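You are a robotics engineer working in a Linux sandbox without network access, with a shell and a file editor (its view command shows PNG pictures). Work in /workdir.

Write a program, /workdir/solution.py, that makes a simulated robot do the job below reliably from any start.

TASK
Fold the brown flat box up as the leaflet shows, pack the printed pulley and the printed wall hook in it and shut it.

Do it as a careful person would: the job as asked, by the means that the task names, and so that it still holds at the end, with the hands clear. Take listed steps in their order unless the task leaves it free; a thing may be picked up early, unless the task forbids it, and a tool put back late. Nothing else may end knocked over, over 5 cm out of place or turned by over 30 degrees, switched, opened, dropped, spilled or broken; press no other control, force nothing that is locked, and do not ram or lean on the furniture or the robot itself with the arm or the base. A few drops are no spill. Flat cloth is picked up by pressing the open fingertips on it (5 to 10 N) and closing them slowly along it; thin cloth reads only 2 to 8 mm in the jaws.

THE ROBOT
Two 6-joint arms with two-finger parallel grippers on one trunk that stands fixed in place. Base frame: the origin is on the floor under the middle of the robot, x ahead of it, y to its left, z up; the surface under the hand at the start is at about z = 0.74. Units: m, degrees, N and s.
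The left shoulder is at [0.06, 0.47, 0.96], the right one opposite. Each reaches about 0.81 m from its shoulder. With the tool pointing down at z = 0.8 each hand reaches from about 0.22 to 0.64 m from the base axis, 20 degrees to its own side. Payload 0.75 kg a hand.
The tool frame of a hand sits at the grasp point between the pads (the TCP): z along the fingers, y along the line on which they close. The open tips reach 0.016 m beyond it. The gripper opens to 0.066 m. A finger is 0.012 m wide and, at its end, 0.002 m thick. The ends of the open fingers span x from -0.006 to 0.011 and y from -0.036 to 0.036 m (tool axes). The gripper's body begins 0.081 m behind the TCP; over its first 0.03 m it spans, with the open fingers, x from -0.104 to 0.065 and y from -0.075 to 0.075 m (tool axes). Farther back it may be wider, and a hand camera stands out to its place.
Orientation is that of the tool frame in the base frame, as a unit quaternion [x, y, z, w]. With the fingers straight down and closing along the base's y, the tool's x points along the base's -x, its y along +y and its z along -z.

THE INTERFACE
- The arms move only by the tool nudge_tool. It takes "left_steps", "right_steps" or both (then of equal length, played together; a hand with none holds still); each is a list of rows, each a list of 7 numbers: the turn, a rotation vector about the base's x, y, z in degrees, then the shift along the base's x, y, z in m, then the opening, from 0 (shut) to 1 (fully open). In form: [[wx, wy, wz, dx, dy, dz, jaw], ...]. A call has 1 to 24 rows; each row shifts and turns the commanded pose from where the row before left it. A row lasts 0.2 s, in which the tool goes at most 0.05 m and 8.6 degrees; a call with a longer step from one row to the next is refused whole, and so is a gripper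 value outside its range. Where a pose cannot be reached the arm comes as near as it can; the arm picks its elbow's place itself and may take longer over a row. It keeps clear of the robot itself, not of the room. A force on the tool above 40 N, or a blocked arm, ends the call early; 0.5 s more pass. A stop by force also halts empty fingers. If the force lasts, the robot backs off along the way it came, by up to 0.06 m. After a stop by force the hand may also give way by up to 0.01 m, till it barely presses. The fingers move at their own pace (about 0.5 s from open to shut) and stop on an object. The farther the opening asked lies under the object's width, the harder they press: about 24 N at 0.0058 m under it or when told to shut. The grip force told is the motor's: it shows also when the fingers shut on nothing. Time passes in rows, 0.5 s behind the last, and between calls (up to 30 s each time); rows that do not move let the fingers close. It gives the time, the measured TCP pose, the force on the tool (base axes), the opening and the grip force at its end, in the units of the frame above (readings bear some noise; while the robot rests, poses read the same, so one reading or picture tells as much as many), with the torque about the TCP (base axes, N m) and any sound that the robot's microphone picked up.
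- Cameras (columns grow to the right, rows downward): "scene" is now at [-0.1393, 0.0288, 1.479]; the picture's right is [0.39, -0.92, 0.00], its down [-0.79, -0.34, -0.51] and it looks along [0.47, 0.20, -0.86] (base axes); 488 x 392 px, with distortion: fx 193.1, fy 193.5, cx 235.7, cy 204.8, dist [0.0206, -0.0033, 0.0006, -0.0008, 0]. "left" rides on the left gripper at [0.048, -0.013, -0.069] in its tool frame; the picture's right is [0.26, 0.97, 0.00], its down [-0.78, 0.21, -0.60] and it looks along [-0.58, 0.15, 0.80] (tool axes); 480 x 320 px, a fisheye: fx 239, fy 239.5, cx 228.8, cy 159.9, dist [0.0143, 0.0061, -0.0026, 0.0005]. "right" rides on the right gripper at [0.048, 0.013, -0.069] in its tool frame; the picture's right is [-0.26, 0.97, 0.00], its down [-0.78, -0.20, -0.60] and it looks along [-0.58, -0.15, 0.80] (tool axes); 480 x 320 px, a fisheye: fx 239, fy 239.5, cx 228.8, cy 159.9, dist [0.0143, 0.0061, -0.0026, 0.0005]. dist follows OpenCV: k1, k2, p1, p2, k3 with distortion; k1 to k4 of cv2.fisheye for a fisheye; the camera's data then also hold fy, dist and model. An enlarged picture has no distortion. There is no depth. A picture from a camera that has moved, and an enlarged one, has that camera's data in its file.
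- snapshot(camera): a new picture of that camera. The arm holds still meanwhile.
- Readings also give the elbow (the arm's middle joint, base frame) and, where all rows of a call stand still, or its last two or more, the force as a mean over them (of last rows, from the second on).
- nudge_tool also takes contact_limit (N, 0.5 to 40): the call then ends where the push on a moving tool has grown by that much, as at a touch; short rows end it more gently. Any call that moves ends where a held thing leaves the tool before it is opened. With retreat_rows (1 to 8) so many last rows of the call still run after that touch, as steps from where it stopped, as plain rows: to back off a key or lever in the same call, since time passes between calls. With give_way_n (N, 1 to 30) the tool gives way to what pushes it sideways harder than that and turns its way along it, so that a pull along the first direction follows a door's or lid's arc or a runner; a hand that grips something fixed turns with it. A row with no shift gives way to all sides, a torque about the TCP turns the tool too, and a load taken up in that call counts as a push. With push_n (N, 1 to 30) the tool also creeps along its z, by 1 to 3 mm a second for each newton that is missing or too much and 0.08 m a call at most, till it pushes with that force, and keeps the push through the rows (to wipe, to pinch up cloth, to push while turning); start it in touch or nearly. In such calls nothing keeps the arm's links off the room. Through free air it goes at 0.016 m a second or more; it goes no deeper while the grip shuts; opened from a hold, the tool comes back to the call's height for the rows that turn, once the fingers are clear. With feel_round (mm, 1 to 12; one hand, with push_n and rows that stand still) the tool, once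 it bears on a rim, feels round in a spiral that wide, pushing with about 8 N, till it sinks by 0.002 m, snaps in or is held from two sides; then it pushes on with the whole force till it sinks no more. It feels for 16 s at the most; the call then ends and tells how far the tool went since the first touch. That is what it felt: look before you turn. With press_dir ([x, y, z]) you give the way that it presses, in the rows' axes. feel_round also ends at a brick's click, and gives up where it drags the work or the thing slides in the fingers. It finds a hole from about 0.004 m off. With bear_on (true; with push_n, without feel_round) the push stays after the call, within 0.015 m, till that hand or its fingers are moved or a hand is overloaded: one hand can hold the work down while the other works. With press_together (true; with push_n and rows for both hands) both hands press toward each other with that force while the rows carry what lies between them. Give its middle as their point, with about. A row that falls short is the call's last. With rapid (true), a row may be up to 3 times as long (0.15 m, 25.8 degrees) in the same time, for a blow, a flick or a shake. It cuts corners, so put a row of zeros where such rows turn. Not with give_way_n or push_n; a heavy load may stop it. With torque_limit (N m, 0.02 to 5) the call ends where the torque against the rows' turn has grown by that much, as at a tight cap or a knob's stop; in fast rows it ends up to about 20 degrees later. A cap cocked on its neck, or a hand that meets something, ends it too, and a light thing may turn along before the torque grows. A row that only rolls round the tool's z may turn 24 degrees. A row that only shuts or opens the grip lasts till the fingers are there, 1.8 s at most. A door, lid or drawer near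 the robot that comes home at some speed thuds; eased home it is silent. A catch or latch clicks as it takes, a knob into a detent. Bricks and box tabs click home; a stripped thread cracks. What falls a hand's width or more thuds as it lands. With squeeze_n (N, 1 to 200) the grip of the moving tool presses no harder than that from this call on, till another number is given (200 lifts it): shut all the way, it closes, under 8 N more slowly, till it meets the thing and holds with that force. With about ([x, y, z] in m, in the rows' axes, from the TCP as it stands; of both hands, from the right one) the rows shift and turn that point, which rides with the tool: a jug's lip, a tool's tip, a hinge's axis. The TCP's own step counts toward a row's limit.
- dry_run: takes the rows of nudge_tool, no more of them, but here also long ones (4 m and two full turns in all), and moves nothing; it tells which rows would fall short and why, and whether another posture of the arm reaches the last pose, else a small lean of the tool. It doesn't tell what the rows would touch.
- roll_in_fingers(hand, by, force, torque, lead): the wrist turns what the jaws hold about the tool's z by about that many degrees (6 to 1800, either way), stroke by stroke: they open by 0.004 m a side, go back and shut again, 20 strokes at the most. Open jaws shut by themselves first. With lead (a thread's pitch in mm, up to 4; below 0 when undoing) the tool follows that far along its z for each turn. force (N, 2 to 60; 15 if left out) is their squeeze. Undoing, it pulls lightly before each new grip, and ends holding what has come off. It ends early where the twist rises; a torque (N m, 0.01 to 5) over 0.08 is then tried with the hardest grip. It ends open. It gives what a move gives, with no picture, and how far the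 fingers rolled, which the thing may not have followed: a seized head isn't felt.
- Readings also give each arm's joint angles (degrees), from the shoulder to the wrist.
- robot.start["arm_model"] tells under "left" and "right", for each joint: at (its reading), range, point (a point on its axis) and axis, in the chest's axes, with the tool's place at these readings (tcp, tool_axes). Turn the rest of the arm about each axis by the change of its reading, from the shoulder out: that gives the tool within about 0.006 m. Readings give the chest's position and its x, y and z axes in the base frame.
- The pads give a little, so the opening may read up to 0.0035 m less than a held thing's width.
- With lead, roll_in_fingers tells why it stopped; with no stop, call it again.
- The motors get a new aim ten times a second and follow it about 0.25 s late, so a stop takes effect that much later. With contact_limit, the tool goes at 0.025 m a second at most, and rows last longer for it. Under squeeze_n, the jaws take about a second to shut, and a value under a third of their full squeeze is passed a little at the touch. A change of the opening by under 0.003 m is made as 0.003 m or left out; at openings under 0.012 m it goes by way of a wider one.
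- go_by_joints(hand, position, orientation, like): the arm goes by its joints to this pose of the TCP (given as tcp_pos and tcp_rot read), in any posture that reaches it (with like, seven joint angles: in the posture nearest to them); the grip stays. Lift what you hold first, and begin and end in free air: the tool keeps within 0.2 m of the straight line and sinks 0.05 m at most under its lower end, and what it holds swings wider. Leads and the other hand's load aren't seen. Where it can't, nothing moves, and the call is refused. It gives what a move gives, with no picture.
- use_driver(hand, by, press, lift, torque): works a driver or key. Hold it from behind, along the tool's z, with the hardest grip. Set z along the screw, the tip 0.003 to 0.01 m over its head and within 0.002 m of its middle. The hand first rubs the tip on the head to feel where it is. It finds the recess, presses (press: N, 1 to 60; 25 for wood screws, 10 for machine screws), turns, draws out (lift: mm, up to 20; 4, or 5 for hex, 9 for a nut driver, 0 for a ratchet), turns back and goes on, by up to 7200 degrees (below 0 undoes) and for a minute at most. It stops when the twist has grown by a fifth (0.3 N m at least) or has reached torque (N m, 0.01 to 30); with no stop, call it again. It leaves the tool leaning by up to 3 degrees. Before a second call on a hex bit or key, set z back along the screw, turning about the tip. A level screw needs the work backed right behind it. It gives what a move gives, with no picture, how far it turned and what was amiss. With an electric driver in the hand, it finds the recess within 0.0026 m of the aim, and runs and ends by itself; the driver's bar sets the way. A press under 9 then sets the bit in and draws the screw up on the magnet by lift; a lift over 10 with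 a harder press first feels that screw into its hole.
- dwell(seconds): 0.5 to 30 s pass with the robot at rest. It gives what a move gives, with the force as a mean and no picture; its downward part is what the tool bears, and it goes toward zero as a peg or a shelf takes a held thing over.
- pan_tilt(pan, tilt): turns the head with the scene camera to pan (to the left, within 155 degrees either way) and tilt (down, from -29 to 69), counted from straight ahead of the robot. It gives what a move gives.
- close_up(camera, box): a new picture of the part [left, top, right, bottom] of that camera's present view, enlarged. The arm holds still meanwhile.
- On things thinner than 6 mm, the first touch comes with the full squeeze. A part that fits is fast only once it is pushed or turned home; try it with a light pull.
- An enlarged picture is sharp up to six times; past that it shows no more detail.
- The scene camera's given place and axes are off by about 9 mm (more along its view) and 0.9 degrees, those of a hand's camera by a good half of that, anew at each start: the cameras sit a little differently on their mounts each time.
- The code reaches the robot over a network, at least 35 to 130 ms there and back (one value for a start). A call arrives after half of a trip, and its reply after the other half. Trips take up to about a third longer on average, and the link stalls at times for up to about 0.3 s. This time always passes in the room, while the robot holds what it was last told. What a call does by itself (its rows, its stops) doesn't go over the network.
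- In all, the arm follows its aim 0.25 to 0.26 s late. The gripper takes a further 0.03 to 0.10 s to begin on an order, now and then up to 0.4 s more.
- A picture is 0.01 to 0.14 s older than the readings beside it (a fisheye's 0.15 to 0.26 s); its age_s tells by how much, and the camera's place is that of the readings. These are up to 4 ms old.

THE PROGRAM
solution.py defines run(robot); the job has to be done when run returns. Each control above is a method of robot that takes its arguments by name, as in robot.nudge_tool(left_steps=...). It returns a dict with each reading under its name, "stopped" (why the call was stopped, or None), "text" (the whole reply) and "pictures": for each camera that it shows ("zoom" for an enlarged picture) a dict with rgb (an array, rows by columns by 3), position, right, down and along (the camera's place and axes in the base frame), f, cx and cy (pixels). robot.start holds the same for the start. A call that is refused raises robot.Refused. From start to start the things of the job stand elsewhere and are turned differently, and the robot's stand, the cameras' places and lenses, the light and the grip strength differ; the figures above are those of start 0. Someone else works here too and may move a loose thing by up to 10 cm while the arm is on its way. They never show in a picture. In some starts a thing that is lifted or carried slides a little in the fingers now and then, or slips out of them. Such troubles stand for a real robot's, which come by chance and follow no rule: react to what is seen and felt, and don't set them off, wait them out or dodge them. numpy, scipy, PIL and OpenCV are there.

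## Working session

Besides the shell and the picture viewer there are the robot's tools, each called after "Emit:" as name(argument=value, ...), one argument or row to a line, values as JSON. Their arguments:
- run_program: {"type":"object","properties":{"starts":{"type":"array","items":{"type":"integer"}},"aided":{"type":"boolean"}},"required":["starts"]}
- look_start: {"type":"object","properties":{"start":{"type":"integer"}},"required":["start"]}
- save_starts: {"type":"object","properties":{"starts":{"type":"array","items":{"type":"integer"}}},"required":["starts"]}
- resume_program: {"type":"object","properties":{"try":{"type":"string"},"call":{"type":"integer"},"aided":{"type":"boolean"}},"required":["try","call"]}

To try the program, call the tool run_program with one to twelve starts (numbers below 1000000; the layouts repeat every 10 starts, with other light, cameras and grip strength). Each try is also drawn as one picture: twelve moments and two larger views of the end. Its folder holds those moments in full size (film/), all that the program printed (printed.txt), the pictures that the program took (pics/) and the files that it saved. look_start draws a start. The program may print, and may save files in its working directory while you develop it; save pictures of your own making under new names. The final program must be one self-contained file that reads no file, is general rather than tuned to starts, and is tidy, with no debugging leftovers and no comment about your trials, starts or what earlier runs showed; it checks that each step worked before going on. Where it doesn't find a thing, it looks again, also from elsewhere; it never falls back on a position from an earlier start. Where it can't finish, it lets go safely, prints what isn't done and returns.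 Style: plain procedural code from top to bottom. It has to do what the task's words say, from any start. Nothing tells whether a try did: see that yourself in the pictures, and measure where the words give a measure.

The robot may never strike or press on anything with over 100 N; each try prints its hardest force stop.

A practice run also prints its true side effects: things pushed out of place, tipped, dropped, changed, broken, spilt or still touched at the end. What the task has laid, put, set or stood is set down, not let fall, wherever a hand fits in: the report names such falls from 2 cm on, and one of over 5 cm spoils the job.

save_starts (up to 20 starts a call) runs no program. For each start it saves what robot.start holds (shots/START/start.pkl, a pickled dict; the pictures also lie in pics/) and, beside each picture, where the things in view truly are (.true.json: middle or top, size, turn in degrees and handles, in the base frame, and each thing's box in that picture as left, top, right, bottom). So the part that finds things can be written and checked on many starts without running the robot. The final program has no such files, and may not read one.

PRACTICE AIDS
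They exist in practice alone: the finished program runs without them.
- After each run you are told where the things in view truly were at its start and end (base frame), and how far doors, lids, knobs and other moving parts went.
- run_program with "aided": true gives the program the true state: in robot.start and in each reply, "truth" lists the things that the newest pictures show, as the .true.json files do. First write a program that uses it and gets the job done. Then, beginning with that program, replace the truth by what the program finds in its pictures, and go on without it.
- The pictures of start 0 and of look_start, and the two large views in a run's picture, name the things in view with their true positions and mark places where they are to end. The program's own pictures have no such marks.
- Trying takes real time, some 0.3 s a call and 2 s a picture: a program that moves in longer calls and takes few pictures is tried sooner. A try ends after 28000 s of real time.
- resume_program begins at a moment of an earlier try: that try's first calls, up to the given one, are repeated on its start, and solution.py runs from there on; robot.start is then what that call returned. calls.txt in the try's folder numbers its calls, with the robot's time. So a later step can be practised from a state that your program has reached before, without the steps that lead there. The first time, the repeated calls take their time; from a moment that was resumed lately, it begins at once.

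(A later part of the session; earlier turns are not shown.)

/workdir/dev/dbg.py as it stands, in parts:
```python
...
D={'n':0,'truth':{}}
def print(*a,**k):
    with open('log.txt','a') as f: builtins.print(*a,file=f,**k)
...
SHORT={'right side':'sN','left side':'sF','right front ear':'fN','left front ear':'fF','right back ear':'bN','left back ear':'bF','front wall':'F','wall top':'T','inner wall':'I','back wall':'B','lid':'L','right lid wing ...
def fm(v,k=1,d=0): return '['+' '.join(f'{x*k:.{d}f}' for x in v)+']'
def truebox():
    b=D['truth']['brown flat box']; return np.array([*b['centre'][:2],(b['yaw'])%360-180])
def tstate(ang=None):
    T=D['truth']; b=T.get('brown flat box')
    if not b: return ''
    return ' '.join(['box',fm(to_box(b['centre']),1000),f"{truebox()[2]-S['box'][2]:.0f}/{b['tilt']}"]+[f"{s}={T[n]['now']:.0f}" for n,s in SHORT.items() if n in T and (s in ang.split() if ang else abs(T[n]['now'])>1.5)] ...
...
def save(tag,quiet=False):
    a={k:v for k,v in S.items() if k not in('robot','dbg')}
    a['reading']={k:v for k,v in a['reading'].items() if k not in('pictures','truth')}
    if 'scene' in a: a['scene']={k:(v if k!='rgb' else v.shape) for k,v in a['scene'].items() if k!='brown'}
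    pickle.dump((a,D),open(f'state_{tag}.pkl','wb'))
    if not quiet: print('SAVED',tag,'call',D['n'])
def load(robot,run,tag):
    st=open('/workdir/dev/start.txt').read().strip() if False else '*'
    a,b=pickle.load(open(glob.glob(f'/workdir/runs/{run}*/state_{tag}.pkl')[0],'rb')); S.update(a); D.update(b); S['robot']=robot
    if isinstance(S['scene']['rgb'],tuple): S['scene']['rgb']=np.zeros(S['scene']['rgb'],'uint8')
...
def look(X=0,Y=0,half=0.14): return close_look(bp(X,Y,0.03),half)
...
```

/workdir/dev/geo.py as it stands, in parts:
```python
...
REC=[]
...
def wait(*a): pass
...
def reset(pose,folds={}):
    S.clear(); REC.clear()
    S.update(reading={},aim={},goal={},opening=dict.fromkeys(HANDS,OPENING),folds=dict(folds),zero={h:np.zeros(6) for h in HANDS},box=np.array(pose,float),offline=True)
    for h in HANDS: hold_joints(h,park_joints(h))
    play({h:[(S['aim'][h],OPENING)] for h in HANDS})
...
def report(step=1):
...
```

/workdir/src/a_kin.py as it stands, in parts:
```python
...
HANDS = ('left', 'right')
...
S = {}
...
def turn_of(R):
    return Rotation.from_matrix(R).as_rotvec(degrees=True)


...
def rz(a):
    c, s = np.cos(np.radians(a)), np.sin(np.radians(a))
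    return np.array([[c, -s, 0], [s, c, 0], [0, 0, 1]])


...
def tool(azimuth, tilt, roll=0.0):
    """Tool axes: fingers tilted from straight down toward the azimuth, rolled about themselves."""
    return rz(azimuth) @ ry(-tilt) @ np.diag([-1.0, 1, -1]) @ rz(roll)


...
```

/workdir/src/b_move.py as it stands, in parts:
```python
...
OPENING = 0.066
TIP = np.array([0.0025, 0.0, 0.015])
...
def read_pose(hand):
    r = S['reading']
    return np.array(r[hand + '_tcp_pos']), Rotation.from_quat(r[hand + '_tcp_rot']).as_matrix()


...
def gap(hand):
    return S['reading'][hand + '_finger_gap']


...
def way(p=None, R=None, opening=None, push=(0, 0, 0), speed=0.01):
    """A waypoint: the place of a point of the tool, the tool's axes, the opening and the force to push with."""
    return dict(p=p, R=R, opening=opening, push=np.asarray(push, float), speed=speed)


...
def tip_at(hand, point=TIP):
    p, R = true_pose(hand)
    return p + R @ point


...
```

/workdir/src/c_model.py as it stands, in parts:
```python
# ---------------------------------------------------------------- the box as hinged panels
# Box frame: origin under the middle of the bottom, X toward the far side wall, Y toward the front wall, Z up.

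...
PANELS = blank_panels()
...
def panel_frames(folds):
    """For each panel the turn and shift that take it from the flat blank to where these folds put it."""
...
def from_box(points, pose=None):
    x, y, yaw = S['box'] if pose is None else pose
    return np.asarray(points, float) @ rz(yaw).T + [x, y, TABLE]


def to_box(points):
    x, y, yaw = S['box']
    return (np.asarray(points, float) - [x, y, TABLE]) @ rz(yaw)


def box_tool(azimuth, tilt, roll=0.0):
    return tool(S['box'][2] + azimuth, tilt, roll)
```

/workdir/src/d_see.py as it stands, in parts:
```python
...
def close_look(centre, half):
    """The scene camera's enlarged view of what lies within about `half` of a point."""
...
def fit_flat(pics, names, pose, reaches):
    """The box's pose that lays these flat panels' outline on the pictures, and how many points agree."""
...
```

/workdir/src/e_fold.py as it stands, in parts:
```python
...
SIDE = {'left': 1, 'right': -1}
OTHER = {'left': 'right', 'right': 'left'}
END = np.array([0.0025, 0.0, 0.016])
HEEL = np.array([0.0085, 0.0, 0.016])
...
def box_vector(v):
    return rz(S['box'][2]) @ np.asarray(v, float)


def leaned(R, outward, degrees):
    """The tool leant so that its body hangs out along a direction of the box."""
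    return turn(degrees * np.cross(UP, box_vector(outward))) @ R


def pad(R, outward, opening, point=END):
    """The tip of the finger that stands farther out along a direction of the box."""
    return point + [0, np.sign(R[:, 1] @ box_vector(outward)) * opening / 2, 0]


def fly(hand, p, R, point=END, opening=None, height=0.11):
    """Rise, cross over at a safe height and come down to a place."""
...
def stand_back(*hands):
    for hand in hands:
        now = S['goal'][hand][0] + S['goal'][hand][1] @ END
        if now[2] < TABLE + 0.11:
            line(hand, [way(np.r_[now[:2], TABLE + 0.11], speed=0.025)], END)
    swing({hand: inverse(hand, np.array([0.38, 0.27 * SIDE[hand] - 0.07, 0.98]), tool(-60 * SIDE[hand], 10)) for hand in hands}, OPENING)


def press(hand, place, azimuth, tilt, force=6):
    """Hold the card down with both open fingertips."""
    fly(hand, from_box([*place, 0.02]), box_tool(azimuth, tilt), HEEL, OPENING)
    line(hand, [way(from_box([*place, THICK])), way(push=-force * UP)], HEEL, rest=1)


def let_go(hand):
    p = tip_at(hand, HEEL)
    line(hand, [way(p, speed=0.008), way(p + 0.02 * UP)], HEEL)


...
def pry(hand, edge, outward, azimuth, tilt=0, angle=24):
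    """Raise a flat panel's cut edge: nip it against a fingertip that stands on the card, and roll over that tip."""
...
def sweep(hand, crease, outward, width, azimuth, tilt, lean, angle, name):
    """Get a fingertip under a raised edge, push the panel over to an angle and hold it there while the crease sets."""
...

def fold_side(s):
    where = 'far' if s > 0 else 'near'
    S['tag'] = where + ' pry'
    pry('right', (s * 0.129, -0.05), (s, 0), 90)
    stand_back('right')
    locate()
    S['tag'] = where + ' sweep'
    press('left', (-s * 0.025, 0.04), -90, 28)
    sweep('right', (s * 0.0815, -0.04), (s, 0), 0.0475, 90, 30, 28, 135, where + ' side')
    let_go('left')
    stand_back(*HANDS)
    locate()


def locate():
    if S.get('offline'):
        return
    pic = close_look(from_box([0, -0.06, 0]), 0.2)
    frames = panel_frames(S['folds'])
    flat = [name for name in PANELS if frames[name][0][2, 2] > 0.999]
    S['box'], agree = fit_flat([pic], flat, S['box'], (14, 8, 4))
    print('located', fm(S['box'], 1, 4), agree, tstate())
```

```bash
cd /workdir; cat src/d_see.py; cat dev/dbg.py dev/geo.py dev/t6.py dev/mk.sh dev/l.sh dev/off.py
```

```text
# ---------------------------------------------------------------- cameras

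def camera_axes(pic):
    return np.column_stack([pic['right'], pic['down'], pic['along']])


def placed(pic, position, axes):
    return dict(pic, position=position, right=axes[:, 0], down=axes[:, 1], along=axes[:, 2])


def nudged(pic, x):
    """The picture with its camera shifted by x[:3] (mm) and turned by x[3:] (degrees)."""
    return placed(pic, pic['position'] + np.asarray(x[:3]) / 1000, turn(x[3:]) @ camera_axes(pic))


def on_hand(pic, zero, mount):
    """A hand camera's picture, placed by the joints' zeros and the mount's error."""
    hand, (p0, R0) = pic['hand'], pic['read']
    p, R = forward(hand, inverse(hand, p0, R0) + zero)
    return placed(pic, p + R @ (R0.T @ (pic['told'][0] - p0) + mount[:3] / 1000), R @ turn(mount[3:]) @ R0.T @ pic['told'][1])


def corrected(pic):
    if 'hand' in pic:
        return on_hand(pic, S['zero'][pic['hand']], S['mount'][pic['hand']])
    return nudged(placed(pic, *pic['told']), S['mount']['scene'])


def take(camera, box=None):
    """A picture, or an enlarged part of one, with its camera where the calibration puts it."""
    if box is None:
        pic = note(S['robot'].snapshot(camera=camera))['pictures'][camera]
    else:
        pic = note(S['robot'].close_up(camera=camera, box=[int(round(v)) for v in box]))['pictures']['zoom']
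    pic = dict(pic, told=(np.array(pic['position']), camera_axes(pic)))
    if camera in HANDS:
        pic.update(hand=camera, read=read_pose(camera))
    return corrected(pic)


def close_look(centre, half):
    """The scene camera's enlarged view of what lies within about `half` of a point."""
    scene = corrected(S['scene'])
    u, v = project(scene, centre)[0]
    k = half * scene['f'] / ((centre - scene['position']) @ scene['along'])
    height, width = scene['rgb'].shape[:2]
    wide = k * width / height
    u, v = np.clip(u, wide, width - wide), np.clip(v, k, height - k)
    return take('scene', [u - wide, v - k, u + wide, v + k])


def project(pic, points):
    x, y, z = ((np.atleast_2d(points) - pic['position']) @ camera_axes(pic)).T
    k = pic.get('dist')
    if pic.get('model') == 'fisheye':
        r = np.hypot(x, y) + 1e-12
        t = np.arctan2(r, z)
        s = t * (1 + k[0] * t ** 2 + k[1] * t ** 4 + k[2] * t ** 6 + k[3] * t ** 8) / r
        a, b = x * s, y * s
    else:
        z = np.maximum(z, 1e-4)
        a, b = x / z, y / z
        if k is not None:
            r2 = a * a + b * b
            s = 1 + k[0] * r2 + k[1] * r2 ** 2 + k[4] * r2 ** 3
            a, b = (a * s + 2 * k[2] * a * b + k[3] * (r2 + 2 * a * a),
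                    b * s + k[2] * (r2 + 2 * b * b) + 2 * k[3] * a * b)
    return np.column_stack([pic['cx'] + pic['f'] * a, pic['cy'] + pic.get('fy', pic['f']) * b])


def sample(image, uv):
    uv = np.clip(uv, -1e4, 1e4).astype('float32')
    return cv2.remap(image, uv[..., 0], uv[..., 1], cv2.INTER_LINEAR, borderValue=(np.nan,) * 4)


def top_view(pic, xs, ys, z):
    """The picture's colours on a level grid (rows along x, columns along y)."""
    X, Y = np.meshgrid(xs, ys, indexing='ij')
    uv = project(pic, np.column_stack([X.ravel(), Y.ravel(), np.full(X.size, z)]))
    return sample(pic['rgb'].astype('float32'), uv.reshape(*X.shape, 2))


def brownness(pic):
    if 'brown' not in pic:
        rgb = cv2.GaussianBlur(pic['rgb'].astype('float32'), (0, 0), 0.8)
        brown = rgb[..., 0] - rgb[..., 2]
        if 'hand' in pic:
            dark = (rgb.sum(2) < 0.3 * np.percentile(rgb.sum(2), 80)).astype('uint8')
            dark = cv2.dilate(cv2.morphologyEx(dark, cv2.MORPH_OPEN, np.ones((7, 7))), np.ones((5, 5)))
            brown[dark > 0] = np.nan
        pic['brown'] = brown
    return pic['brown']


def flat_outline(names):
    """Points on the upper cut edges of these flat panels, and points just outside them (box frame)."""
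    e = np.vstack([CUT_EDGES[n] for n in names])
    points = np.column_stack([e[:, :2], np.full(len(e), THICK)])
    return points, np.column_stack([e[:, 2:], np.zeros(len(e))])


def find_outline(pic, points, outward, reach):
    """Where the card's colour ends, within `reach` pixels across each outline point: pixels, normals, found."""
    brown = brownness(pic)
    uv = project(pic, points)
    along = project(pic, points + 0.001 * np.cross(UP, outward)) - uv
    normal = np.column_stack([along[:, 1], -along[:, 0]])
    normal /= np.linalg.norm(normal, axis=1)[:, None] + 1e-9
    normal *= np.sign(((project(pic, points + 0.001 * outward) - uv) * normal).sum(1))[:, None]
    s = np.arange(-reach - 2, reach + 2.01, 0.5)
    profile = sample(brown, uv[:, None] + s[None, :, None] * normal[:, None])
    fall, s = np.nan_to_num(profile[:, :-6] - profile[:, 6:]), s[3:-3]
    i = np.clip((fall * (1 - 0.3 * np.abs(s) / reach)).argmax(1), 1, len(s) - 2)
    a, b, c = (fall[np.arange(len(uv)), i + d] for d in (-1, 0, 1))
    offset = s[i] + 0.5 * np.clip(0.5 * (a - c) / np.minimum(a - 2 * b + c, -1e-6), -1, 1)
    found = (b > 0.25 * (np.nanpercentile(brown, 90) - np.nanpercentile(brown, 10))) & (b >= a) & (b >= c)
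    return uv + offset[:, None] * normal, normal, found


def outline_errors(pic, points, match):
    pixels, normal, found = match
    return ((project(pic, points[found]) - pixels[found]) * normal[found]).sum(1)


def fit_flat(pics, names, pose, reaches):
    """The box's pose that lays these flat panels' outline on the pictures, and how many points agree."""
    points, outward = flat_outline(names)
    scale = np.array([0.001, 0.001, 0.3])
    pose = np.array(pose, float)
    for reach in reaches:
        matches = [find_outline(pic, from_box(points, pose), outward @ rz(pose[2]).T, reach) for pic in pics]

        def errors(x):
            world = from_box(points, pose + x * scale)
            return np.concatenate([outline_errors(pic, world, m) for pic, m in zip(pics, matches)] + [0.05 * x])

        fit = least_squares(errors, np.zeros(3), loss='cauchy', f_scale=max(reach / 5, 0.7))
        pose += fit.x * scale
    return pose, int((np.abs(fit.fun[:-3]) < 1.5).sum())


def search_blank(scene):
    """The flat blank's rough pose: where its shape best covers brown and is ringed by something else."""
    cell = 0.005
    xs, ys = np.arange(-0.1, 1.05, cell), np.arange(-0.85, 0.85, cell)
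    r, g, b = np.nan_to_num(top_view(scene, xs, ys, TABLE)).transpose(2, 0, 1)
    warmth = (r - b) / (r + g + b + 30)
    low, high = np.percentile(warmth[70:150, 100:240], [20, 92])
    card = (np.clip((warmth - low) / (high - low), 0, 1) * (g < r) * (g > b)).astype('float32')
    best = (-1, None)
    for yaw in range(-180, 180, 4):
        shape = np.zeros((141, 141), 'uint8')
        for panel in PANELS.values():
            corners = np.array(panel[3]) @ rz(yaw)[:2, :2].T / cell + 70
            cv2.fillPoly(shape, [np.round(corners[:, ::-1]).astype('int32')], 1)
        ring = cv2.dilate(shape, np.ones((7, 7))) - shape
        score = cv2.matchTemplate(card, (shape / shape.sum() - ring / ring.sum()).astype('float32'), cv2.TM_CCORR)
        i, j = np.unravel_index(score.argmax(), score.shape)
        if score[i, j] > best[0]:
            best = (score[i, j], (xs[i + 70], ys[j + 70], yaw))
    return best


def locate_blank():
    for pan, tilt in ((None, None), (-15, 55), (15, 45)):
        if pan is not None:
            note(S['robot'].pan_tilt(pan=pan, tilt=tilt))
        S['scene'] = take('scene')
        score, pose = search_blank(S['scene'])
        if score > 0.3:
            pic = close_look(from_box([0, -0.06, 0], pose), 0.24)
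            S['box'], agree = fit_flat([pic], PANELS, pose, (14, 8, 4))
            if agree > 100:
                return pic
    raise Failed('the flat box was not found')


def fit_camera(pic, points, outward, reaches):
    """The outline's pixels in a picture whose camera may stand well off its told place."""
    x = np.zeros(6)
    for reach in reaches:
        match = find_outline(nudged(pic, x), points, outward, reach)
        x = least_squares(lambda x: np.r_[outline_errors(nudged(pic, x), points, match), x / [15, 15, 15, 4, 4, 4] * reach / 6],
                          x, loss='cauchy', f_scale=max(reach / 5, 0.5)).x
    pixels, normal, found = match
    found[found] = np.abs(outline_errors(nudged(pic, x), points, match)) < 0.8
    return pixels, normal, found


def calibration_views(hand):
    """Joint angles from which a hand's camera sees the blank, with the wrist turned in different ways."""
    side = 1 if hand == 'left' else -1
    centre = from_box([0, -0.05, 0])
    views = []
    for roll, tilt, lean, height in ((0, 35, 0, 0.23), (-60, 25, 30, 0.17), (-110, 30, -10, 0.21), (-40, 10, -40, 0.15),
                                     (30, 40, -35, 0.14), (100, 30, 15, 0.20), (70, 15, 45, 0.15), (0, 45, 35, 0.17)):
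        bearing = heading(centre - SHOULDER[hand])
        R = tool(bearing + side * lean, tilt, side * roll)
        sight = R @ unit([-0.4, 0, 0.9])
        p = centre + sight * (height + 0.07) / min(sight[2], -0.75) - R @ [0.048, 0, -0.069]
        p[2] = TABLE + height
        p[0] = np.clip(p[0], 0.30 + 0.1 * R[0, 2], 0.52)
        for _ in range(40):
            q = joints_for(hand, p, R)
            if q[1] < 60 and q[2] > 35:
                break
            p[:2] -= 0.01 * unit((p - SHOULDER[hand])[:2])
        if joint_margin(q) > 5:
            views.append(q)
    return views


def fingertip_pixels(pics):
    """The corners of the two open fingertips in a hand's pictures: the tops of what stays dark in all of them."""
    grey = np.median([pic['rgb'].mean(2) for pic in pics], axis=0).astype('float32')
    grey = cv2.resize(grey, None, fx=4, fy=4, interpolation=cv2.INTER_CUBIC)
    dark = cv2.morphologyEx((grey < 0.6 * np.median(grey[:400])).astype('uint8'), cv2.MORPH_OPEN, np.ones((3, 3)))
    _, labels = cv2.connectedComponents(dark)
    pixels = []
    for s, middle in zip((-1, 1), project(pics[0], finger_points(pics[0], [0.005, 0.042, -0.01]))):
        v, u = np.nonzero(labels == labels[int(4 * middle[1]), int(4 * middle[0])])
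        top = np.argmin(v + 0.5 * s * u)
        pixels.append([(u[top] + 0.5) / 4 - 0.5, (v[top] + 0.5) / 4 - 0.5])
    return np.array(pixels)


def finger_points(pic, point):
    """A point of one open finger and its twin on the other, where they were when the picture was taken."""
    p, R = forward(pic['hand'], inverse(pic['hand'], *pic['read']) + S['zero'][pic['hand']])
    return p + (np.array([[1, -1, 1], [1, 1, 1]]) * point) @ R.T


def adjust_cameras(shots, tips):
    """Fit joint zeros, camera mounts and the blank's pose to the outlines and fingertips that the pictures show."""
    points, _ = flat_outline(PANELS)
    pose = S['box'].copy()
    spread = np.r_[np.tile([0.8, 0.8, 0.8, 2.5, 2.5, 4, 4, 4, 4, 0.4, 0.4, 0.4], 2), 7, 7, 9, 0.7, 0.7, 0.7]

    def unpack(x):
        for i, hand in enumerate(HANDS):
            S['zero'][hand], S['mount'][hand] = x[12 * i:12 * i + 6], x[12 * i + 6:12 * i + 12]
        S['mount']['scene'] = x[24:30]
        S['box'] = pose + x[30:] * [0.001, 0.001, 0.3]

    def errors(x):
        unpack(x)
        return np.concatenate([outline_errors(corrected(pic), from_box(points), match)[::2] / 1.5 for pic, match in shots]
                              + [(project(corrected(pic), finger_points(pic, TIP_CORNER)) - pixels).ravel() / 0.8 for pic, pixels in tips]
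                              + [x[:30] / spread, x[30:] / 30])

    start = np.r_[S['zero']['left'], S['mount']['left'], S['zero']['right'], S['mount']['right'], S['mount']['scene'], 0, 0, 0]
    unpack(least_squares(errors, start, loss='soft_l1', x_scale='jac', max_nfev=25).x)
    return [np.sqrt(np.mean(outline_errors(corrected(pic), from_box(points), match) ** 2)) for pic, match in shots]


def calibrate():
    """Use the flat blank as a target to find the joints' zeros and where the three cameras really sit."""
    points, outward = flat_outline(PANELS)
    for _ in range(4):
        before = locate_blank()
        pose = S['box'].copy()
        pics = [before]
        for hand in HANDS:
            for q in calibration_views(hand):
                swing({hand: q}, OPENING, rest=3)
                pics.append(take(hand))
            swing({hand: park_joints(hand)})
        pics.append(locate_blank())
        if np.all(np.abs(S['box'] - pose) < [0.002, 0.002, 0.5]):
            break
    else:
        raise Failed('the flat box did not lie still')
    seen = [[pic for pic in pics if pic.get('hand') == hand] for hand in HANDS]
    tips = [(own[0], fingertip_pixels(own)) for own in seen]
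    for reaches in ((40, 25, 14, 7, 3), (8, 4, 2)):
        shots = [(pic, fit_camera(corrected(pic), from_box(points), outward @ rz(S['box'][2]).T,
                                  reaches if 'hand' in pic else (6, 3))) for pic in pics]
        shots = [shot for shot in shots if shot[1][2].sum() > 50]
        errors = adjust_cameras(shots, tips)
    S['dbg'] = (pics, tips, errors)
    for hand in HANDS:
        hold_joints(hand, S['aim'][hand])
    for hand in HANDS:
        if sum(e < 2 and shot[0].get('hand') == hand for e, shot in zip(errors, shots)) < 4:
            raise Failed('the %s hand camera could not be calibrated' % hand)


def begin(robot):
    S.clear()
    S.update(robot=robot, reading=robot.start, aim={}, goal={}, way={}, command={}, opening=dict.fromkeys(HANDS, OPENING), folds={},
             zero={hand: np.zeros(6) for hand in HANDS}, mount={camera: np.zeros(6) for camera in (*HANDS, 'scene')})
    for hand in HANDS:
        S['way'][hand] = np.array([0, 0.3, 0, 0, 0, 0])
        S['command'][hand] = command_for(hand, read_joints(hand), S['way'][hand])
        hold_joints(hand, read_joints(hand))
    swing({hand: park_joints(hand) for hand in HANDS})
    note(robot.pan_tilt(pan=0, tilt=52))



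# ======== development aids
import builtins, pickle, glob, time
np.set_printoptions(precision=4,suppress=True,linewidth=200)
D={'n':0,'truth':{}}
def print(*a,**k):
    with open('log.txt','a') as f: builtins.print(*a,file=f,**k)
_note=note
def note(r):
    D['n']+=1
    for t in r.get('truth',[]): D['truth'][t['name'].replace('brown flat box ','')]=t
    if 'clock' in r:
        extra=[l for l in r['text'].split('\n') if not l.startswith(('clock','left_','right_','chest','head pan','left joints allow','right joints allow'))]
        if extra: print('   !',D['n'],extra)
    return _note(r)
SHORT={'right side':'sN','left side':'sF','right front ear':'fN','left front ear':'fF','right back ear':'bN','left back ear':'bF','front wall':'F','wall top':'T','inner wall':'I','back wall':'B','lid':'L','right lid wing':'wN','left lid wing':'wF','lid flap':'P'}
def fm(v,k=1,d=0): return '['+' '.join(f'{x*k:.{d}f}' for x in v)+']'
def truebox():
    b=D['truth']['brown flat box']; return np.array([*b['centre'][:2],(b['yaw'])%360-180])
def tstate(ang=None):
    T=D['truth']; b=T.get('brown flat box')
    if not b: return ''
    return ' '.join(['box',fm(to_box(b['centre']),1000),f"{truebox()[2]-S['box'][2]:.0f}/{b['tilt']}"]+[f"{s}={T[n]['now']:.0f}" for n,s in SHORT.items() if n in T and (s in ang.split() if ang else abs(T[n]['now'])>1.5)])
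def show(h,tag='',ang=None,point=TIP):
    save(D['n'],True); p,R,_=S['goal'][h]; t=tip_at(h,point)
    print(D['n'],tag,h[0],'tip',fm(to_box(t),1000),'err',fm(to_box(t)-to_box(p+R@point),1000),'F',fm(np.array(S['reading'][h+'_force'])@rz(S['box'][2])),tstate(ang))
def save(tag,quiet=False):
    a={k:v for k,v in S.items() if k not in('robot','dbg')}
    a['reading']={k:v for k,v in a['reading'].items() if k not in('pictures','truth')}
    if 'scene' in a: a['scene']={k:(v if k!='rgb' else v.shape) for k,v in a['scene'].items() if k!='brown'}
    pickle.dump((a,D),open(f'state_{tag}.pkl','wb'))
    if not quiet: print('SAVED',tag,'call',D['n'])
def load(robot,run,tag):
    st=open('/workdir/dev/start.txt').read().strip() if False else '*'
    a,b=pickle.load(open(glob.glob(f'/workdir/runs/{run}*/state_{tag}.pkl')[0],'rb')); S.update(a); D.update(b); S['robot']=robot
    if isinstance(S['scene']['rgb'],tuple): S['scene']['rgb']=np.zeros(S['scene']['rgb'],'uint8')
bp=lambda *p: from_box(p)
def look(X=0,Y=0,half=0.14): return close_look(bp(X,Y,0.03),half)
def bR(az,tilt,lean=0,roll=0):
    return rz(S['box'][2]) @ ry(lean) @ tool(az,tilt,roll)
def goto(hand,p,R,point=TIP,opening=None):
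    swing({hand:joints_for(hand,p,R,point)},opening)
# offline kinematic checker: records the tracks instead of sending them
exec(open('/workdir/dev/off.py').read())
from scipy.spatial import ConvexHull
import itertools
def boxpts(x,y,z): return np.array(list(itertools.product(x,y,z)),float)
def pieces(hand,g):
    out={}
    for s in (1,-1):
        pts=np.vstack([boxpts((-.003,.0085),(g/2,g/2+.002),(.016,)),boxpts((-.028,.032),(g/2,g/2+.028),(-.05,)),boxpts((-.028,.032),(g/2,g/2+.028),(-.075,))])
        out['fing%+d'%s]=pts*[1,s,1]
    c=0.013*(1 if hand=='right' else -1)
    out['rail']=boxpts((-.02,.032),(-.075,.075),(-.105,-.075)); out['motor']=boxpts((-.035,.035),(-.04,.04),(-.13,-.095))
    out['brack']=boxpts((-.105,-.03),(-.022,.022),(-.14,-.083)); out['cam']=boxpts((.035,.065),(c-.015,c+.015),(-.095,-.062))
    out['wrist']=boxpts((-.03,.03),(-.03,.03),(-.23,-.13))
    return out
def edgepts(P,step=0.006):
    H=ConvexHull(P); E={tuple(sorted((t[i],t[(i+1)%3]))) for t in H.simplices for i in range(3)}
    return np.vstack([np.linspace(P[a],P[b],2+int(np.linalg.norm(P[a]-P[b])/step)) for a,b in E]),np.unique(H.equations.round(6),axis=0)
_c={}
def body(hand,q,g):
    key=(hand,round(g,3))
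    if key not in _c: _c[key]={k:edgepts(v) for k,v in pieces(hand,key[1]).items()}
    p,R=forward(hand,q); out={k:(pts@R.T+p,np.c_[eq[:,:3]@R.T,eq[:,3]-eq[:,:3]@R.T@p]) for k,(pts,eq) in _c[key].items()}
    if 'fore' not in _c: _c['fore']=edgepts(boxpts((-.3,-.03),(-.035,.035),(-.03,.03)),0.015)
    F=rz(q[0])@ry(q[1]+q[2]-90); w=p-TOOL_LENGTH*R[:,2]; pts,eq=_c['fore']
    out['fore']=(pts@F.T+w,np.c_[eq[:,:3]@F.T,eq[:,3]-eq[:,:3]@F.T@w])
    return out
def sd(a,b): return min((a[0]@b[1][:,:3].T+b[1][:,3]).max(1).min(),(b[0]@a[1][:,:3].T+a[1][:,3]).max(1).min())
def closest(A,B):
    return min((sd(a,b),ka,kb) for ka,a in A.items() for kb,b in B.items())
_p={n:edgepts(np.array([[x,y,z] for x,y in v[3] for z in (0,THICK)])) for n,v in PANELS.items()}
def boxbody(folds,pose=None,names=None):
    pose=S['box'] if pose is None else pose; out={}
    for n,(A,a) in panel_frames(folds).items():
        if names and n not in names: continue
        R=rz(pose[2])@A; p=from_box(a,pose); pts,eq=_p[n]
        out[n]=(pts@R.T+p,np.c_[eq[:,:3]@R.T,eq[:,3]-eq[:,:3]@R.T@p])
    return out
PLAT={'plat':edgepts(boxpts((-.1,.2),(-.7,.7),(.78,.83)),0.02)}
REC=[]
def play(tracks,rest=0,**o):
    for i in range(max(len(t) for t in tracks.values())):
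        for h,t in tracks.items(): S['aim'][h],S['opening'][h]=t[min(i,len(t)-1)]
        REC.append((dict(S['aim']),dict(S['opening']),dict(S['folds']),S.get('tag','')))
    for h in HANDS:
        p,R=forward(h,S['aim'][h]) if h not in S['goal'] or not S['goal'][h][2].any() else S['goal'][h][:2]
        S['reading'].update({h+'_tcp_pos':p,h+'_tcp_rot':Rotation.from_matrix(R).as_quat(),h+'_finger_gap':S['opening'][h],h+'_grasp_force':10,h+'_force':np.zeros(3)})
    return 'click'
def learn_command(*a): pass
def wait(*a): pass
def show(*a,**k): pass
def reset(pose,folds={}):
    S.clear(); REC.clear()
    S.update(reading={},aim={},goal={},opening=dict.fromkeys(HANDS,OPENING),folds=dict(folds),zero={h:np.zeros(6) for h in HANDS},box=np.array(pose,float),offline=True)
    for h in HANDS: hold_joints(h,park_joints(h))
    play({h:[(S['aim'][h],OPENING)] for h in HANDS})
def margins():
    return {h:min((joint_margin(r[0][h]),int(np.argmin(np.minimum(r[0][h]-JOINT_LOW,JOINT_HIGH-r[0][h])))) for r in REC) for h in HANDS}
def report(step=1):
    res={}
    for i,(q,g,folds,tag) in enumerate(REC[::step]):
        B={h:body(h,q[h],g[h]) for h in HANDS}; X=boxbody(folds)
        items={'hh':closest(B['left'],B['right'])}
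        for h in HANDS:
            nf={k:v for k,v in B[h].items() if not k.startswith('fing')}
            items[h[0]+'box']=closest(nf,X); items[h[0]+'plat']=closest(B[h],PLAT)
            items[h[0]+'table']=min((v[0][:,2].min()-TABLE,k) for k,v in nf.items())
            m=np.minimum(q[h]-JOINT_LOW,JOINT_HIGH-q[h]); items[h[0]+'joint']=(m.min()/1000,'j%d'%m.argmin())
        for k,v in items.items():
            if (tag,k) not in res or v[0]<res[tag,k][0]: res[tag,k]=(*v,i*step)
    for tag in dict.fromkeys(t for t,_ in res):
        print(tag,' | '.join(f"{k} {v[0]*1000:.0f} {' '.join(map(str,v[1:]))}" for (t,k),v in res.items() if t==tag and v[0]<(0.008 if 'joint' in k else 0.025)))
    print('rows',len(REC))
def draw(i,az=-150,el=30,scale=1300,size=(480,400),folds=None):
    q,g,f,tag=REC[i]; polys=[]
    V=np.array([[np.sin(np.radians(-az)),np.cos(np.radians(az)),0],[0,0,0],[0,0,0]],float); d=-np.array([np.cos(np.radians(az))*np.cos(np.radians(el)),np.sin(np.radians(az))*np.cos(np.radians(el)),np.sin(np.radians(el))])
    V[2]=d; V[0]=unit(np.cross(d,UP)); V[1]=np.cross(d,V[0]); V=V@rz(S['box'][2]).T; c=from_box([0,-0.03,0.08])
    im=np.full((size[1],size[0],3),230,'uint8'); zb=np.full(im.shape[:2],9.)
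    yy,xx=np.mgrid[:size[1],:size[0]]; O=c+((xx-size[0]/2)[...,None]*V[0]+(yy-size[1]/2)[...,None]*V[1])/scale
    for col,B in (((90,90,200),body('left',q['left'],g['left'])),((90,160,90),body('right',q['right'],g['right'])),((220,170,110),boxbody(folds or f))):
        for k,(pts,eq) in B.items():
            uv=(pts-c)@V[:2].T*scale+np.array(size)/2; u0,v0=np.clip(uv.min(0).astype(int)-1,0,size); u1,v1=np.clip(uv.max(0).astype(int)+2,0,size)
            if u1<=u0 or v1<=v0: continue
            den=eq[:,:3]@V[2]; den[abs(den)<1e-9]=1e-9; t=-(O[v0:v1,u0:u1]@eq[:,:3].T+eq[:,3])/den
            tin=np.where(den<0,t,-9); hit=(tin.max(2)<np.where(den>0,t,9).min(2))&(tin.max(2)<zb[v0:v1,u0:u1])
            sh=0.55+0.45*np.abs(eq[:,:3]@unit([0.3,0.5,0.8]))[tin.argmax(2)]
            im[v0:v1,u0:u1][hit]=(sh[hit][:,None]*col).astype('uint8'); zb[v0:v1,u0:u1][hit]=tin.max(2)[hit]
    cv2.putText(im,f'{i} {tag}',(4,14),0,0.45,(0,0,0)); return im
exec(open('/workdir/dev/geo.py').read())
for pose in ((0.41,0,-20),(0.41,-0.03,-10),(0.41,-0.05,0),(0.40,0.0,-10),(0.42,0.02,-30)):
    reset(pose); print(pose)
    try: fold_side(-1); fold_side(1)
    except Failed as e: print(e,S['tag'])
    report(2)
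#!/bin/bash
cd /workdir; cat src/*.py dev/dbg.py - > solution.py
#!/bin/bash
cd /workdir; d=$(ls -d runs/* | tail -1); echo $d; cat $d/log.txt | cut -c1-260; python3 dev/sheet.py l "${1:-:}" ${2:-4} ${3:-1} >/dev/null 2>&1
import sys,json,glob
exec(''.join(open(f).read() for f in sorted(glob.glob('/workdir/src/*.py')))+open('/workdir/dev/dbg.py').read())
from PIL import Image
print=builtins.print
def getpic(f):
    p=json.load(open(f[:-4]+'.json')); p={k:(np.array(v) if isinstance(v,list) else v) for k,v in p.items()}
    p['rgb']=np.array(Image.open(f).convert('RGB')); return p
def bright(a):
    a=a/255.; return np.ascontiguousarray((np.clip(a/np.percentile(a,99.5),0,1)**0.7*255).astype('uint8'))
def sheet(ims,c=4,f='/tmp/all.png'):
    h=max(i.shape[0] for i in ims); w=max(i.shape[1] for i in ims); W=np.zeros((h*((len(ims)+c-1)//c),w*min(c,len(ims)),3),'uint8')
    for k,i in enumerate(ims): W[k//c*h:k//c*h+i.shape[0],k%c*w:k%c*w+i.shape[1]]=i
    Image.fromarray(W).save(f)
```

View /workdir/start0/pics/000_scene.png

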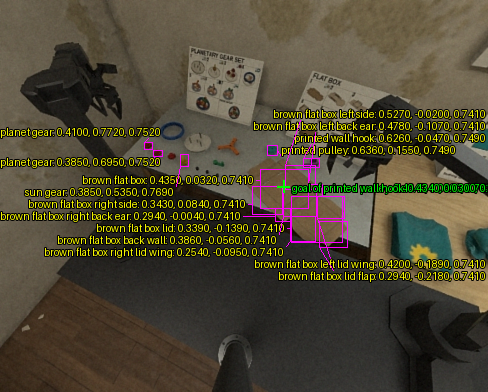

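```bash
cd /workdir; dev/mk.sh <<'EOF'
def run(robot):
    load(robot,'016_start6','cal')
    p0,R0=read_pose('right')
    for x in (0.12,0.15,0.17,0.19,0.21,0.23):
        R=tool(70,0); a=np.array([x,-0.1,0.95])
        rows=[[*turn_of(R@R0.T),*(a-p0),0]]+[[0,0,0,0,0,-0.01,0]]*19
        r=robot.dry_run(right_steps=[[float(v) for v in row] for row in rows])
        print(x,r['text'][:420])
EOF
```

```text
(no output)
```

Emit:
resume_program(
  try="016_start6",
  call=40,
  aided=true,
)

```text
start 6: the program ran to its end; ended at 65 s after 6 calls; force stops 0; side effects: none; picture: runs/023_start6/film.png
truly, at the start (base frame, m): brown flat box middle [0.434, 0.014, 0.741], turned 170.0 degrees; printed pulley middle [0.653, 0.134, 0.749], turned 99.0 degrees; brown flat box inside top [0.434, 0.012, 0.743], turned 170.0 degrees; printed wall hook middle [0.566, -0.216, 0.749], turned -100.0 degrees; brown flat box lid middle [0.4, -0.18, 0.741], turned to 0.0 degrees (shut 90.0, open 0.0); brown flat box lid flap middle [0.384, -0.269, 0.741], turned to 0.0 degrees (shut 90.0, open 0.0); brown flat box right lid wing middle [0.306, -0.166, 0.741], turned to 0.0 degrees (shut 90.0, open 0.0); planet gear middle [0.385, 0.695, 0.752], turned 101.0 degrees; brown flat box left lid wing middle [0.494, -0.199, 0.741], turned to 0.0 degrees (shut 90.0, open 0.0); brown flat box back wall middle [0.417, -0.086, 0.741], turned to -0.0 degrees (shut 90.0, open 0.0); planet gear middle [0.41, 0.772, 0.752], turned 112.0 degrees; brown flat box right back ear middle [0.313, -0.067, 0.741], turned to 0.0 degrees (shut 90.0, open 0.0); brown flat box left back ear middle [0.521, -0.103, 0.741], turned to 0.0 degrees (shut 90.0, open 0.0); sun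 gear middle [0.385, 0.535, 0.769], turned -83.0 degrees; brown flat box right side middle [0.33, 0.032, 0.741], turned to -0.0 degrees (shut 90.0, open 0.0); ring gear middle [0.56, 0.715, 0.748], turned -90.0 degrees
truly, at the end (base frame, m): brown flat box middle [0.434, 0.014, 0.741], turned 170.0 degrees; printed pulley middle [0.653, 0.134, 0.749], turned 99.0 degrees; brown flat box inside top [0.434, 0.012, 0.743], turned 170.0 degrees; printed wall hook middle [0.566, -0.216, 0.749], turned -100.0 degrees; folded teal t-shirt middle [0.392, -0.515, 0.771], turned -89.0 degrees; pin cap middle [0.375, 0.4, 0.746], turned 90.0 degrees; gear crank middle [0.445, 0.372, 0.754], turned -90.0 degrees; pin cap middle [0.375, 0.455, 0.746], turned 90.0 degrees; pin cap middle [0.375, 0.345, 0.746], turned 90.0 degrees; folded teal t-shirt middle [0.395, -0.511, 0.75], turned -91.0 degrees; sun gear middle [0.385, 0.535, 0.769], turned -83.0 degrees; brown flat box lid flap middle [0.384, -0.269, 0.741], turned to 0.0 degrees (shut 90.0, open 0.0); three-armed bridge middle [0.588, 0.365, 0.746], turned -90.0 degrees; gear set base middle [0.535, 0.54, 0.763], turned -90.0 degrees; brown flat box lid middle [0.4, -0.18, 0.741], turned to 0.0 degrees (shut 90.0, open 0.0); brown flat box left lid wing middle [0.494, -0.199, 0.741], turned to 0.0 degrees (shut 90.0, open 0.0)
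truly, parts that move: brown flat box lid turns from 90 (shut) to 0 (open) degrees: 0 at the start, 0 to 0 on the way, 0 at the end; brown flat box lid flap turns from 90 (shut) to 0 (open) degrees: 0 at the start, 0 to 0 on the way, 0 at the end; brown flat box right lid wing turns from 90 (shut) to 0 (open) degrees: 0 at the start, 0 to 0 on the way, 0 at the end; brown flat box left lid wing turns from 90 (shut) to 0 (open) degrees: 0 at the start, 0 to 0 on the way, 0 at the end; brown flat box back wall turns from 90 (shut) to 0 (open) degrees: -0 at the start, -0 to -0 on the way, -0 at the end; brown flat box right back ear turns from 90 (shut) to 0 (open) degrees: 0 at the start, 0 to 0 on the way, 0 at the end; brown flat box left back ear turns from 90 (shut) to 0 (open) degrees: 0 at the start, 0 to 0 on the way, 0 at the end; brown flat box right side turns from 90 (shut) to 0 (open) degrees: -0 at the start, -0 to -0 on the way, -0 at the end
```

```bash
cd /workdir; d=$(ls -d runs/* | tail -1); cat $d/log.txt
```

```text
0.12 right hand would fall short: row 13, 14, 15, 16, 17, 18, 19, 20 (row 13: the arm would meet the robot's body; short by 0.01 m and 0.0 degrees; no clear posture reaches the last pose from here)
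0.15 right hand would fall short: row 13, 14, 15, 16, 17, 18, 19, 20 (row 13: the arm would meet the robot's body; short by 0.009 m and 0.0 degrees; no clear posture reaches the last pose from here)
0.17 right hand would fall short: row 13, 14, 15, 16, 17, 18, 19, 20 (row 13: the arm would meet the robot's body; short by 0.009 m and 0.0 degrees; no clear posture reaches the last pose from here)
0.19 right hand would fall short: row 13, 14, 15, 16, 17, 18, 19, 20 (row 13: the arm would meet the robot's body; short by 0.009 m and 0.0 degrees; no clear posture reaches the last pose from here)
0.21 right hand would fall short: row 13, 14, 15, 16, 17, 18, 19, 20 (row 13: the arm would meet the robot's body; short by 0.009 m and 0.0 degrees; no clear posture reaches the last pose from here)
0.23 right hand would fall short: row 17, 18, 19, 20 (row 17: the arm would meet the robot's body; short by 0.01 m and 0.0 degrees; no clear posture reaches the last pose from here; it does with the tool turned by [-6.0, 14.0, 1.0] degrees about the base axes)
```

```bash
cd /workdir; sed -i "s/boxpts((-.1,.2),(-.7,.7),(.78,.83))/boxpts((-.1,.212),(-.7,.7),(.76,.812))/" dev/geo.py
cat > dev/t7.py <<'EOF'
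exec(open('/workdir/dev/geo.py').read())
for pose in ((0.415,-0.01,-15),(0.43,-0.02,-10)):
  for tilt,lean in ((30,28),(20,20),(15,15),(10,25),(20,15)):
    reset(pose); S['tag']=str((pose,tilt,lean))
    try:
        press('left', (0.025, 0.04), -90, 28)
        sweep('right', (-0.0815, -0.04), (-1, 0), 0.0475, 90, tilt, lean, 135, 'near side')
    except Failed as e: print(e,S['tag'])
    report(2)
EOF
python3 dev/t7.py | grep -v '^rows\|^ *$'
```

```text
((0.415, -0.01, -15), 30, 28) hh 20 brack fing-1 64 | lbox 23 cam inner 24 | rplat -25 rail plat 42
((0.415, -0.01, -15), 20, 20) hh 13 brack fing-1 64 | lbox 23 cam inner 24 | rplat -9 rail plat 44
((0.415, -0.01, -15), 15, 15) hh 9 brack fing-1 66 | lbox 23 cam inner 24 | rplat -2 rail plat 44
((0.415, -0.01, -15), 10, 25) hh 6 brack fing-1 62 | lbox 23 cam inner 24 | rplat -10 rail plat 44
((0.415, -0.01, -15), 20, 15) hh 13 brack fing-1 64 | lbox 23 cam inner 24 | rplat -4 rail plat 44
((0.43, -0.02, -10), 30, 28) hh 20 brack fing-1 64 | lbox 23 cam inner 22 | rplat -14 rail plat 42 | rjoint 2 j4 62
((0.43, -0.02, -10), 20, 20) hh 13 brack fing-1 64 | lbox 23 cam inner 22 | rplat 0 rail plat 40
((0.43, -0.02, -10), 15, 15) hh 10 brack fing-1 62 | lbox 23 cam inner 22 | rplat 7 rail plat 40
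((0.43, -0.02, -10), 10, 25) hh 6 brack fing-1 62 | lbox 23 cam inner 22 | rplat -4 rail plat 40
((0.43, -0.02, -10), 20, 15) hh 13 brack fing-1 64 | lbox 23 cam inner 22 | rplat 6 rail plat 40
```

```bash
cd /workdir; python3 - <<'EOF'
import re
s=open('src/e_fold.py').read()
s=re.sub(r"\n *show\(.*\)","",s)
s=re.sub(r"\n *S\['tag'\] = .*","",s)
s=s[:s.index('def fold_side')]
s=s.replace("""def press(hand, place, azimuth, tilt, force=6):
    \"\"\"Hold the card down with both open fingertips.\"\"\"
    fly(hand, from_box([*place, 0.02]), box_tool(azimuth, tilt), HEEL, OPENING)
""","""def press(hand, place, azimuth, tilt, force=6):
    \"\"\"Hold the card down with both open fingertips.\"\"\"
    fly(hand, from_box([*place, 0.02]), box_tool(azimuth, tilt), HEEL, OPENING)
""")
s=s.replace("    wait(3)\n","    wait(4)\n")
s+='''def fold_side(s):
    where = 'far' if s > 0 else 'near'
    pry('right', (s * 0.129, -0.055), (s, 0), 90, angle=28)
    stand_back('right')
    locate()
    press('left', (-s * 0.015, 0.05), -90, 30)
    sweep('right', (s * 0.0815, -0.045), (s, 0), 0.0475, 90, 22, 15 if s < 0 else 28, 135, where + ' side')
    let_go('left')
    stand_back(*HANDS)
    locate()


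def fold_ear(hand, s):
    """Push an ear round with the inner finger, then pinch it toward its side wall while the crease sets."""
    e = SIDE[hand]
    R = box_tool(-90 * e, 22)

    def at(inward, beyond, height=0.024, opening=OPENING):
        return way(from_box([s * (0.085 - inward + opening / 2), e * (0.0735 + beyond), height]), R, opening, speed=0.008)

    fly(hand, at(-0.025, 0.034)['p'], R, END, OPENING)
    line(hand, [at(0.000, 0.034), at(0.022, 0.027), at(0.036, 0.010), at(0.040, -0.008), at(0.036, -0.028)], END)
    line(hand, [at(0.024, -0.030, opening=0.025)], END, rest=2)
    wait(8)
    line(hand, [at(0.036, -0.026), at(0.040, -0.005), at(0.038, 0.020), at(0.038, 0.024, 0.07)], END)
    S['folds'][('far ' if s > 0 else 'near ') + ('front ear' if e > 0 else 'back ear')] = 90


def fold_ears(hand):
    e = SIDE[hand]
    press(OTHER[hand], (0, -e * 0.025), 90 * e, 25)
    for s in (-1, 1):
        fold_ear(hand, s)
    let_go(OTHER[hand])
    stand_back(*HANDS)
    locate()


def on_panel(name, point, folds):
    """Where a point of the flat blank gets to with these folds."""
    A, a = panel_frames(folds)[name]
    return from_box(A @ np.asarray(point, float) + a)


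def fold_front():
    pry('left', (0, 0.178), (0, 1), 0, angle=28)
    stand_back('left')
    locate()
    press('right', (-0.01, -0.02), 90, 32, 8)

    def at(along, wall, over, lean=None, opening=None, force=0):
        folds = {'front': wall, 'top': over / 2, 'inner': over / 2}
        normal = panel_frames(folds)['inner'][0][:, 2]
        return way(on_panel('inner', (0.015, 0.1316 + along, 0), folds), None if lean is None else leaned(box_tool(0, 0), (0, 1, 0), lean),
                   opening, force * box_vector(normal), 0.007)

    R = leaned(box_tool(0, 0), (0, 1, 0), 35)
    outer, inner = pad(R, (0, 1, 0), OPENING), pad(R, (0, -1, 0), OPENING)
    fly('left', from_box([0.015, 0.187, 0.015]), R, outer, OPENING)
    line('left', [way(from_box([0.015, 0.187, 0.0015]), speed=0.006), at(0.037, 1, 4)], outer)
    line('left', [at(0.034, wall, wall, force=1) for wall in (12, 25, 38, 50, 62)], outer)
    wait(5)
    line('left', [at(0.034, 45, 45), at(0.034, 25, 25)], outer)
    S['folds'].update(front=35, top=18, inner=18)
    line('left', [way(from_box([0.015, 0.15, 0.13]), speed=0.02), at(0.022, 20, 20, 25)], inner)
    line('left', [at(0.016, wall, 40, force=1.5) for wall in (35, 50, 65, 80, 92)], inner)
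    wait(5)
    S['folds'].update(front=90, top=30, inner=30)
    line('left', [at(0.026, 90, 60, 22, force=2), at(0.028, 90, 90, 18, force=2)], inner)
    S['folds'].update(front=90, top=60, inner=60)
    line('left', [at(0.028, 88, 115, 12, force=2), at(0.028, 88, 140, 5, force=2)], inner)
    upright = box_tool(0, 0)
    line('left', [way(from_box([0.015, 0.069, 0.021]), upright, 0.034, speed=0.005)], END)
    text = line('left', [way(from_box([0.015, 0.073, 0.020]), upright, 0.0, speed=0.005)], END, rest=4)
    S['folds'].update(front=90, top=90, inner=90)
    line('left', [way(opening=0.04), way(from_box([0.015, 0.073, 0.07]))], END)
    let_go('right')
    stand_back(*HANDS)


def locate():
    pic = close_look(from_box([0, -0.06, 0]), 0.2)
    frames = panel_frames(S['folds'])
    flat = [name for name in PANELS if frames[name][0][2, 2] > 0.999]
    S['box'], agree = fit_flat([pic], flat, S['box'], (14, 8, 4))
    return agree
'''
open('src/e_fold.py','w').write(s)

d=open('dev/dbg.py').read()
d+='''
import sys as _sys
def where(skip=('line','wait','play','swing','where','_w','report','run','<module>','<lambda>')):
    f=_sys._getframe(1); out=[]
    while f:
        if f.f_code.co_name in globals() and f.f_code.co_name not in skip: out.append((f.f_code.co_name,f.f_lineno-f.f_code.co_firstlineno))
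        f=f.f_back
    return out
_line,_wait,_locate,_standback=line,wait,locate,stand_back
def _changes():
    T=D['truth']; b=T.get('brown flat box'); last=D.setdefault('last',{})
    if not b: return ''
    o=[]
    for n,s in SHORT.items():
        if n in T and abs(T[n]['now']-last.get(s,0))>1.5: last[s]=T[n]['now']; o.append(f"{s}={last[s]:.0f}")
    return ' '.join(['box',fm(to_box(b['centre']),1000),f"{(truebox()[2]-S['box'][2]+180)%360-180:.0f}/{b['tilt']:.0f}"]+o)
def line(hand,ways,point=TIP,rest=0,**o):
    t=_line(hand,ways,point,rest,**o); w=where() or [('run',0)]
    if not S.get('offline'):
        save(D['n'],True)
        if w[0][0] not in D.get('quiet',('fly','stand_back','let_go')):
            p,R,_=S['goal'][hand]; a=tip_at(hand,point); r=S['reading']
            print(D['n'],'%s:%d'%w[0],hand[0],fm(to_box(a),1000),'e',fm(to_box(a)-to_box(p+R@point),1000),'F',fm(np.array(r[hand+'_force'])@rz(S['box'][2])),f"g{gap(hand)*1000:.0f}/{r[hand+'_grasp_force']:.0f}",_changes())
            if D.get('film') and w[0][0] in D['film']: look(*D.get('at',(0,0,0.16)))
    return t
def locate(*a,**k):
    r=_locate(*a,**k) if not S.get('offline') else 999
    if not S.get('offline'): save(D['n'],True); print(D['n'],'located',fm(S['box'],1,3),r,tstate(),'t=%.0f'%S['reading']['clock'])
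    return r
'''
open('dev/dbg.py','w').write(d)
g=open('dev/geo.py').read()
g=g.replace("S.get('tag','')))","S.get('tag','')+'>'.join('%s:%d'%w for w in where()[::-1][:S.get('depth',1)])))")
g=g.replace("    for tag in dict.fromkeys(t for t,_ in res):\n        print(tag,' | '.join(f\"{k} {v[0]*1000:.0f} {' '.join(map(str,v[1:]))}\" for (t,k),v in res.items() if t==tag and v[0]<(0.008 if 'joint' in k else 0.025)))",
"    for tag in dict.fromkeys(t for t,_ in res):\n        o=' | '.join(f\"{k} {v[0]*1000:.0f} {' '.join(map(str,v[1:]))}\" for (t,k),v in res.items() if t==tag and v[0]<(0.005 if 'joint' in k else lim))\n        if o: print(' ',tag,o)")
g=g.replace("def report(step=1):","def report(step=1,lim=0.015):")
open('dev/geo.py','w').write(g)
EOF
cat > dev/t7.py <<'EOF'
exec(open('/workdir/dev/geo.py').read())
for pose in ((0.43,-0.03,-12),):
    reset(pose); print(pose)
    try:
        fold_side(-1); fold_side(1)
    except Failed as e: print(e,where())
    report(2)
for pose in ((0.43,-0.03,-12),(0.41,0,0)):
    reset(pose,{'near side':81,'far side':81}); print(pose)
    try:
        fold_ears('left'); fold_ears('right'); fold_front()
    except Failed as e: print(e,REC[-1][3])
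    report(2)
EOF
python3 dev/t7.py
```

```text
(0.43, -0.03, -12)
a place is out of the right arm's reach []
  fold_side:2 rjoint -1 j1 158
  fold_side:5 lbox 11 rail near front ear 202
  fold_side:6 lbox 11 rail near front ear 204 | rplat 3 rail plat 88 | rjoint -6 j2 214
rows 215
(0.43, -0.03, -12)
a place is out of the left arm's reach fold_ears:4
  fold_ears:4 hh 13 fing+1 brack 56 | ljoint 3 j1 82 | rbox 13 rail near back ear 20
rows 84
(0.41, 0, 0)
  fold_ears:2 lbox 10 cam near front ear 156
  fold_ears:4 hh 12 fing-1 brack 104 | lbox 10 cam near front ear 158 | lplat -3 fing-1 plat 38 | rbox 13 rail near back ear 22 | rplat 2 fing+1 plat 170
  fold_ears:5 lbox 14 cam near front ear 254
  fold_front:1 lbox 10 cam near front ear 300
  fold_front:4 rbox 10 cam near back ear 338
  fold_front:14 rbox 5 rail far back ear 340
  fold_front:15 rbox 5 rail far back ear 354
  fold_front:16 hh 5 fing-1 brack 380 | rbox 5 rail far back ear 360
  fold_front:18 hh 14 fing-1 brack 382 | rbox 5 rail far back ear 382
  fold_front:20 rbox 5 rail far back ear 394
  fold_front:21 rbox 5 rail far back ear 412
  fold_front:24 rbox 5 rail far back ear 428
  fold_front:26 hh 3 rail brack 436 | rbox 5 rail far back ear 434
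  fold_front:28 hh -19 rail brack 442 | rbox 5 rail far back ear 438
  fold_front:29 hh -17 rail brack 444 | rbox 5 rail far back ear 444
  fold_front:31 hh -16 rail brack 448 | rbox 5 rail far back ear 448
  fold_front:32 hh -18 rail brack 460 | rbox 9 cam near back ear 458
  fold_front:33 hh -15 rail brack 464
rows 478
```

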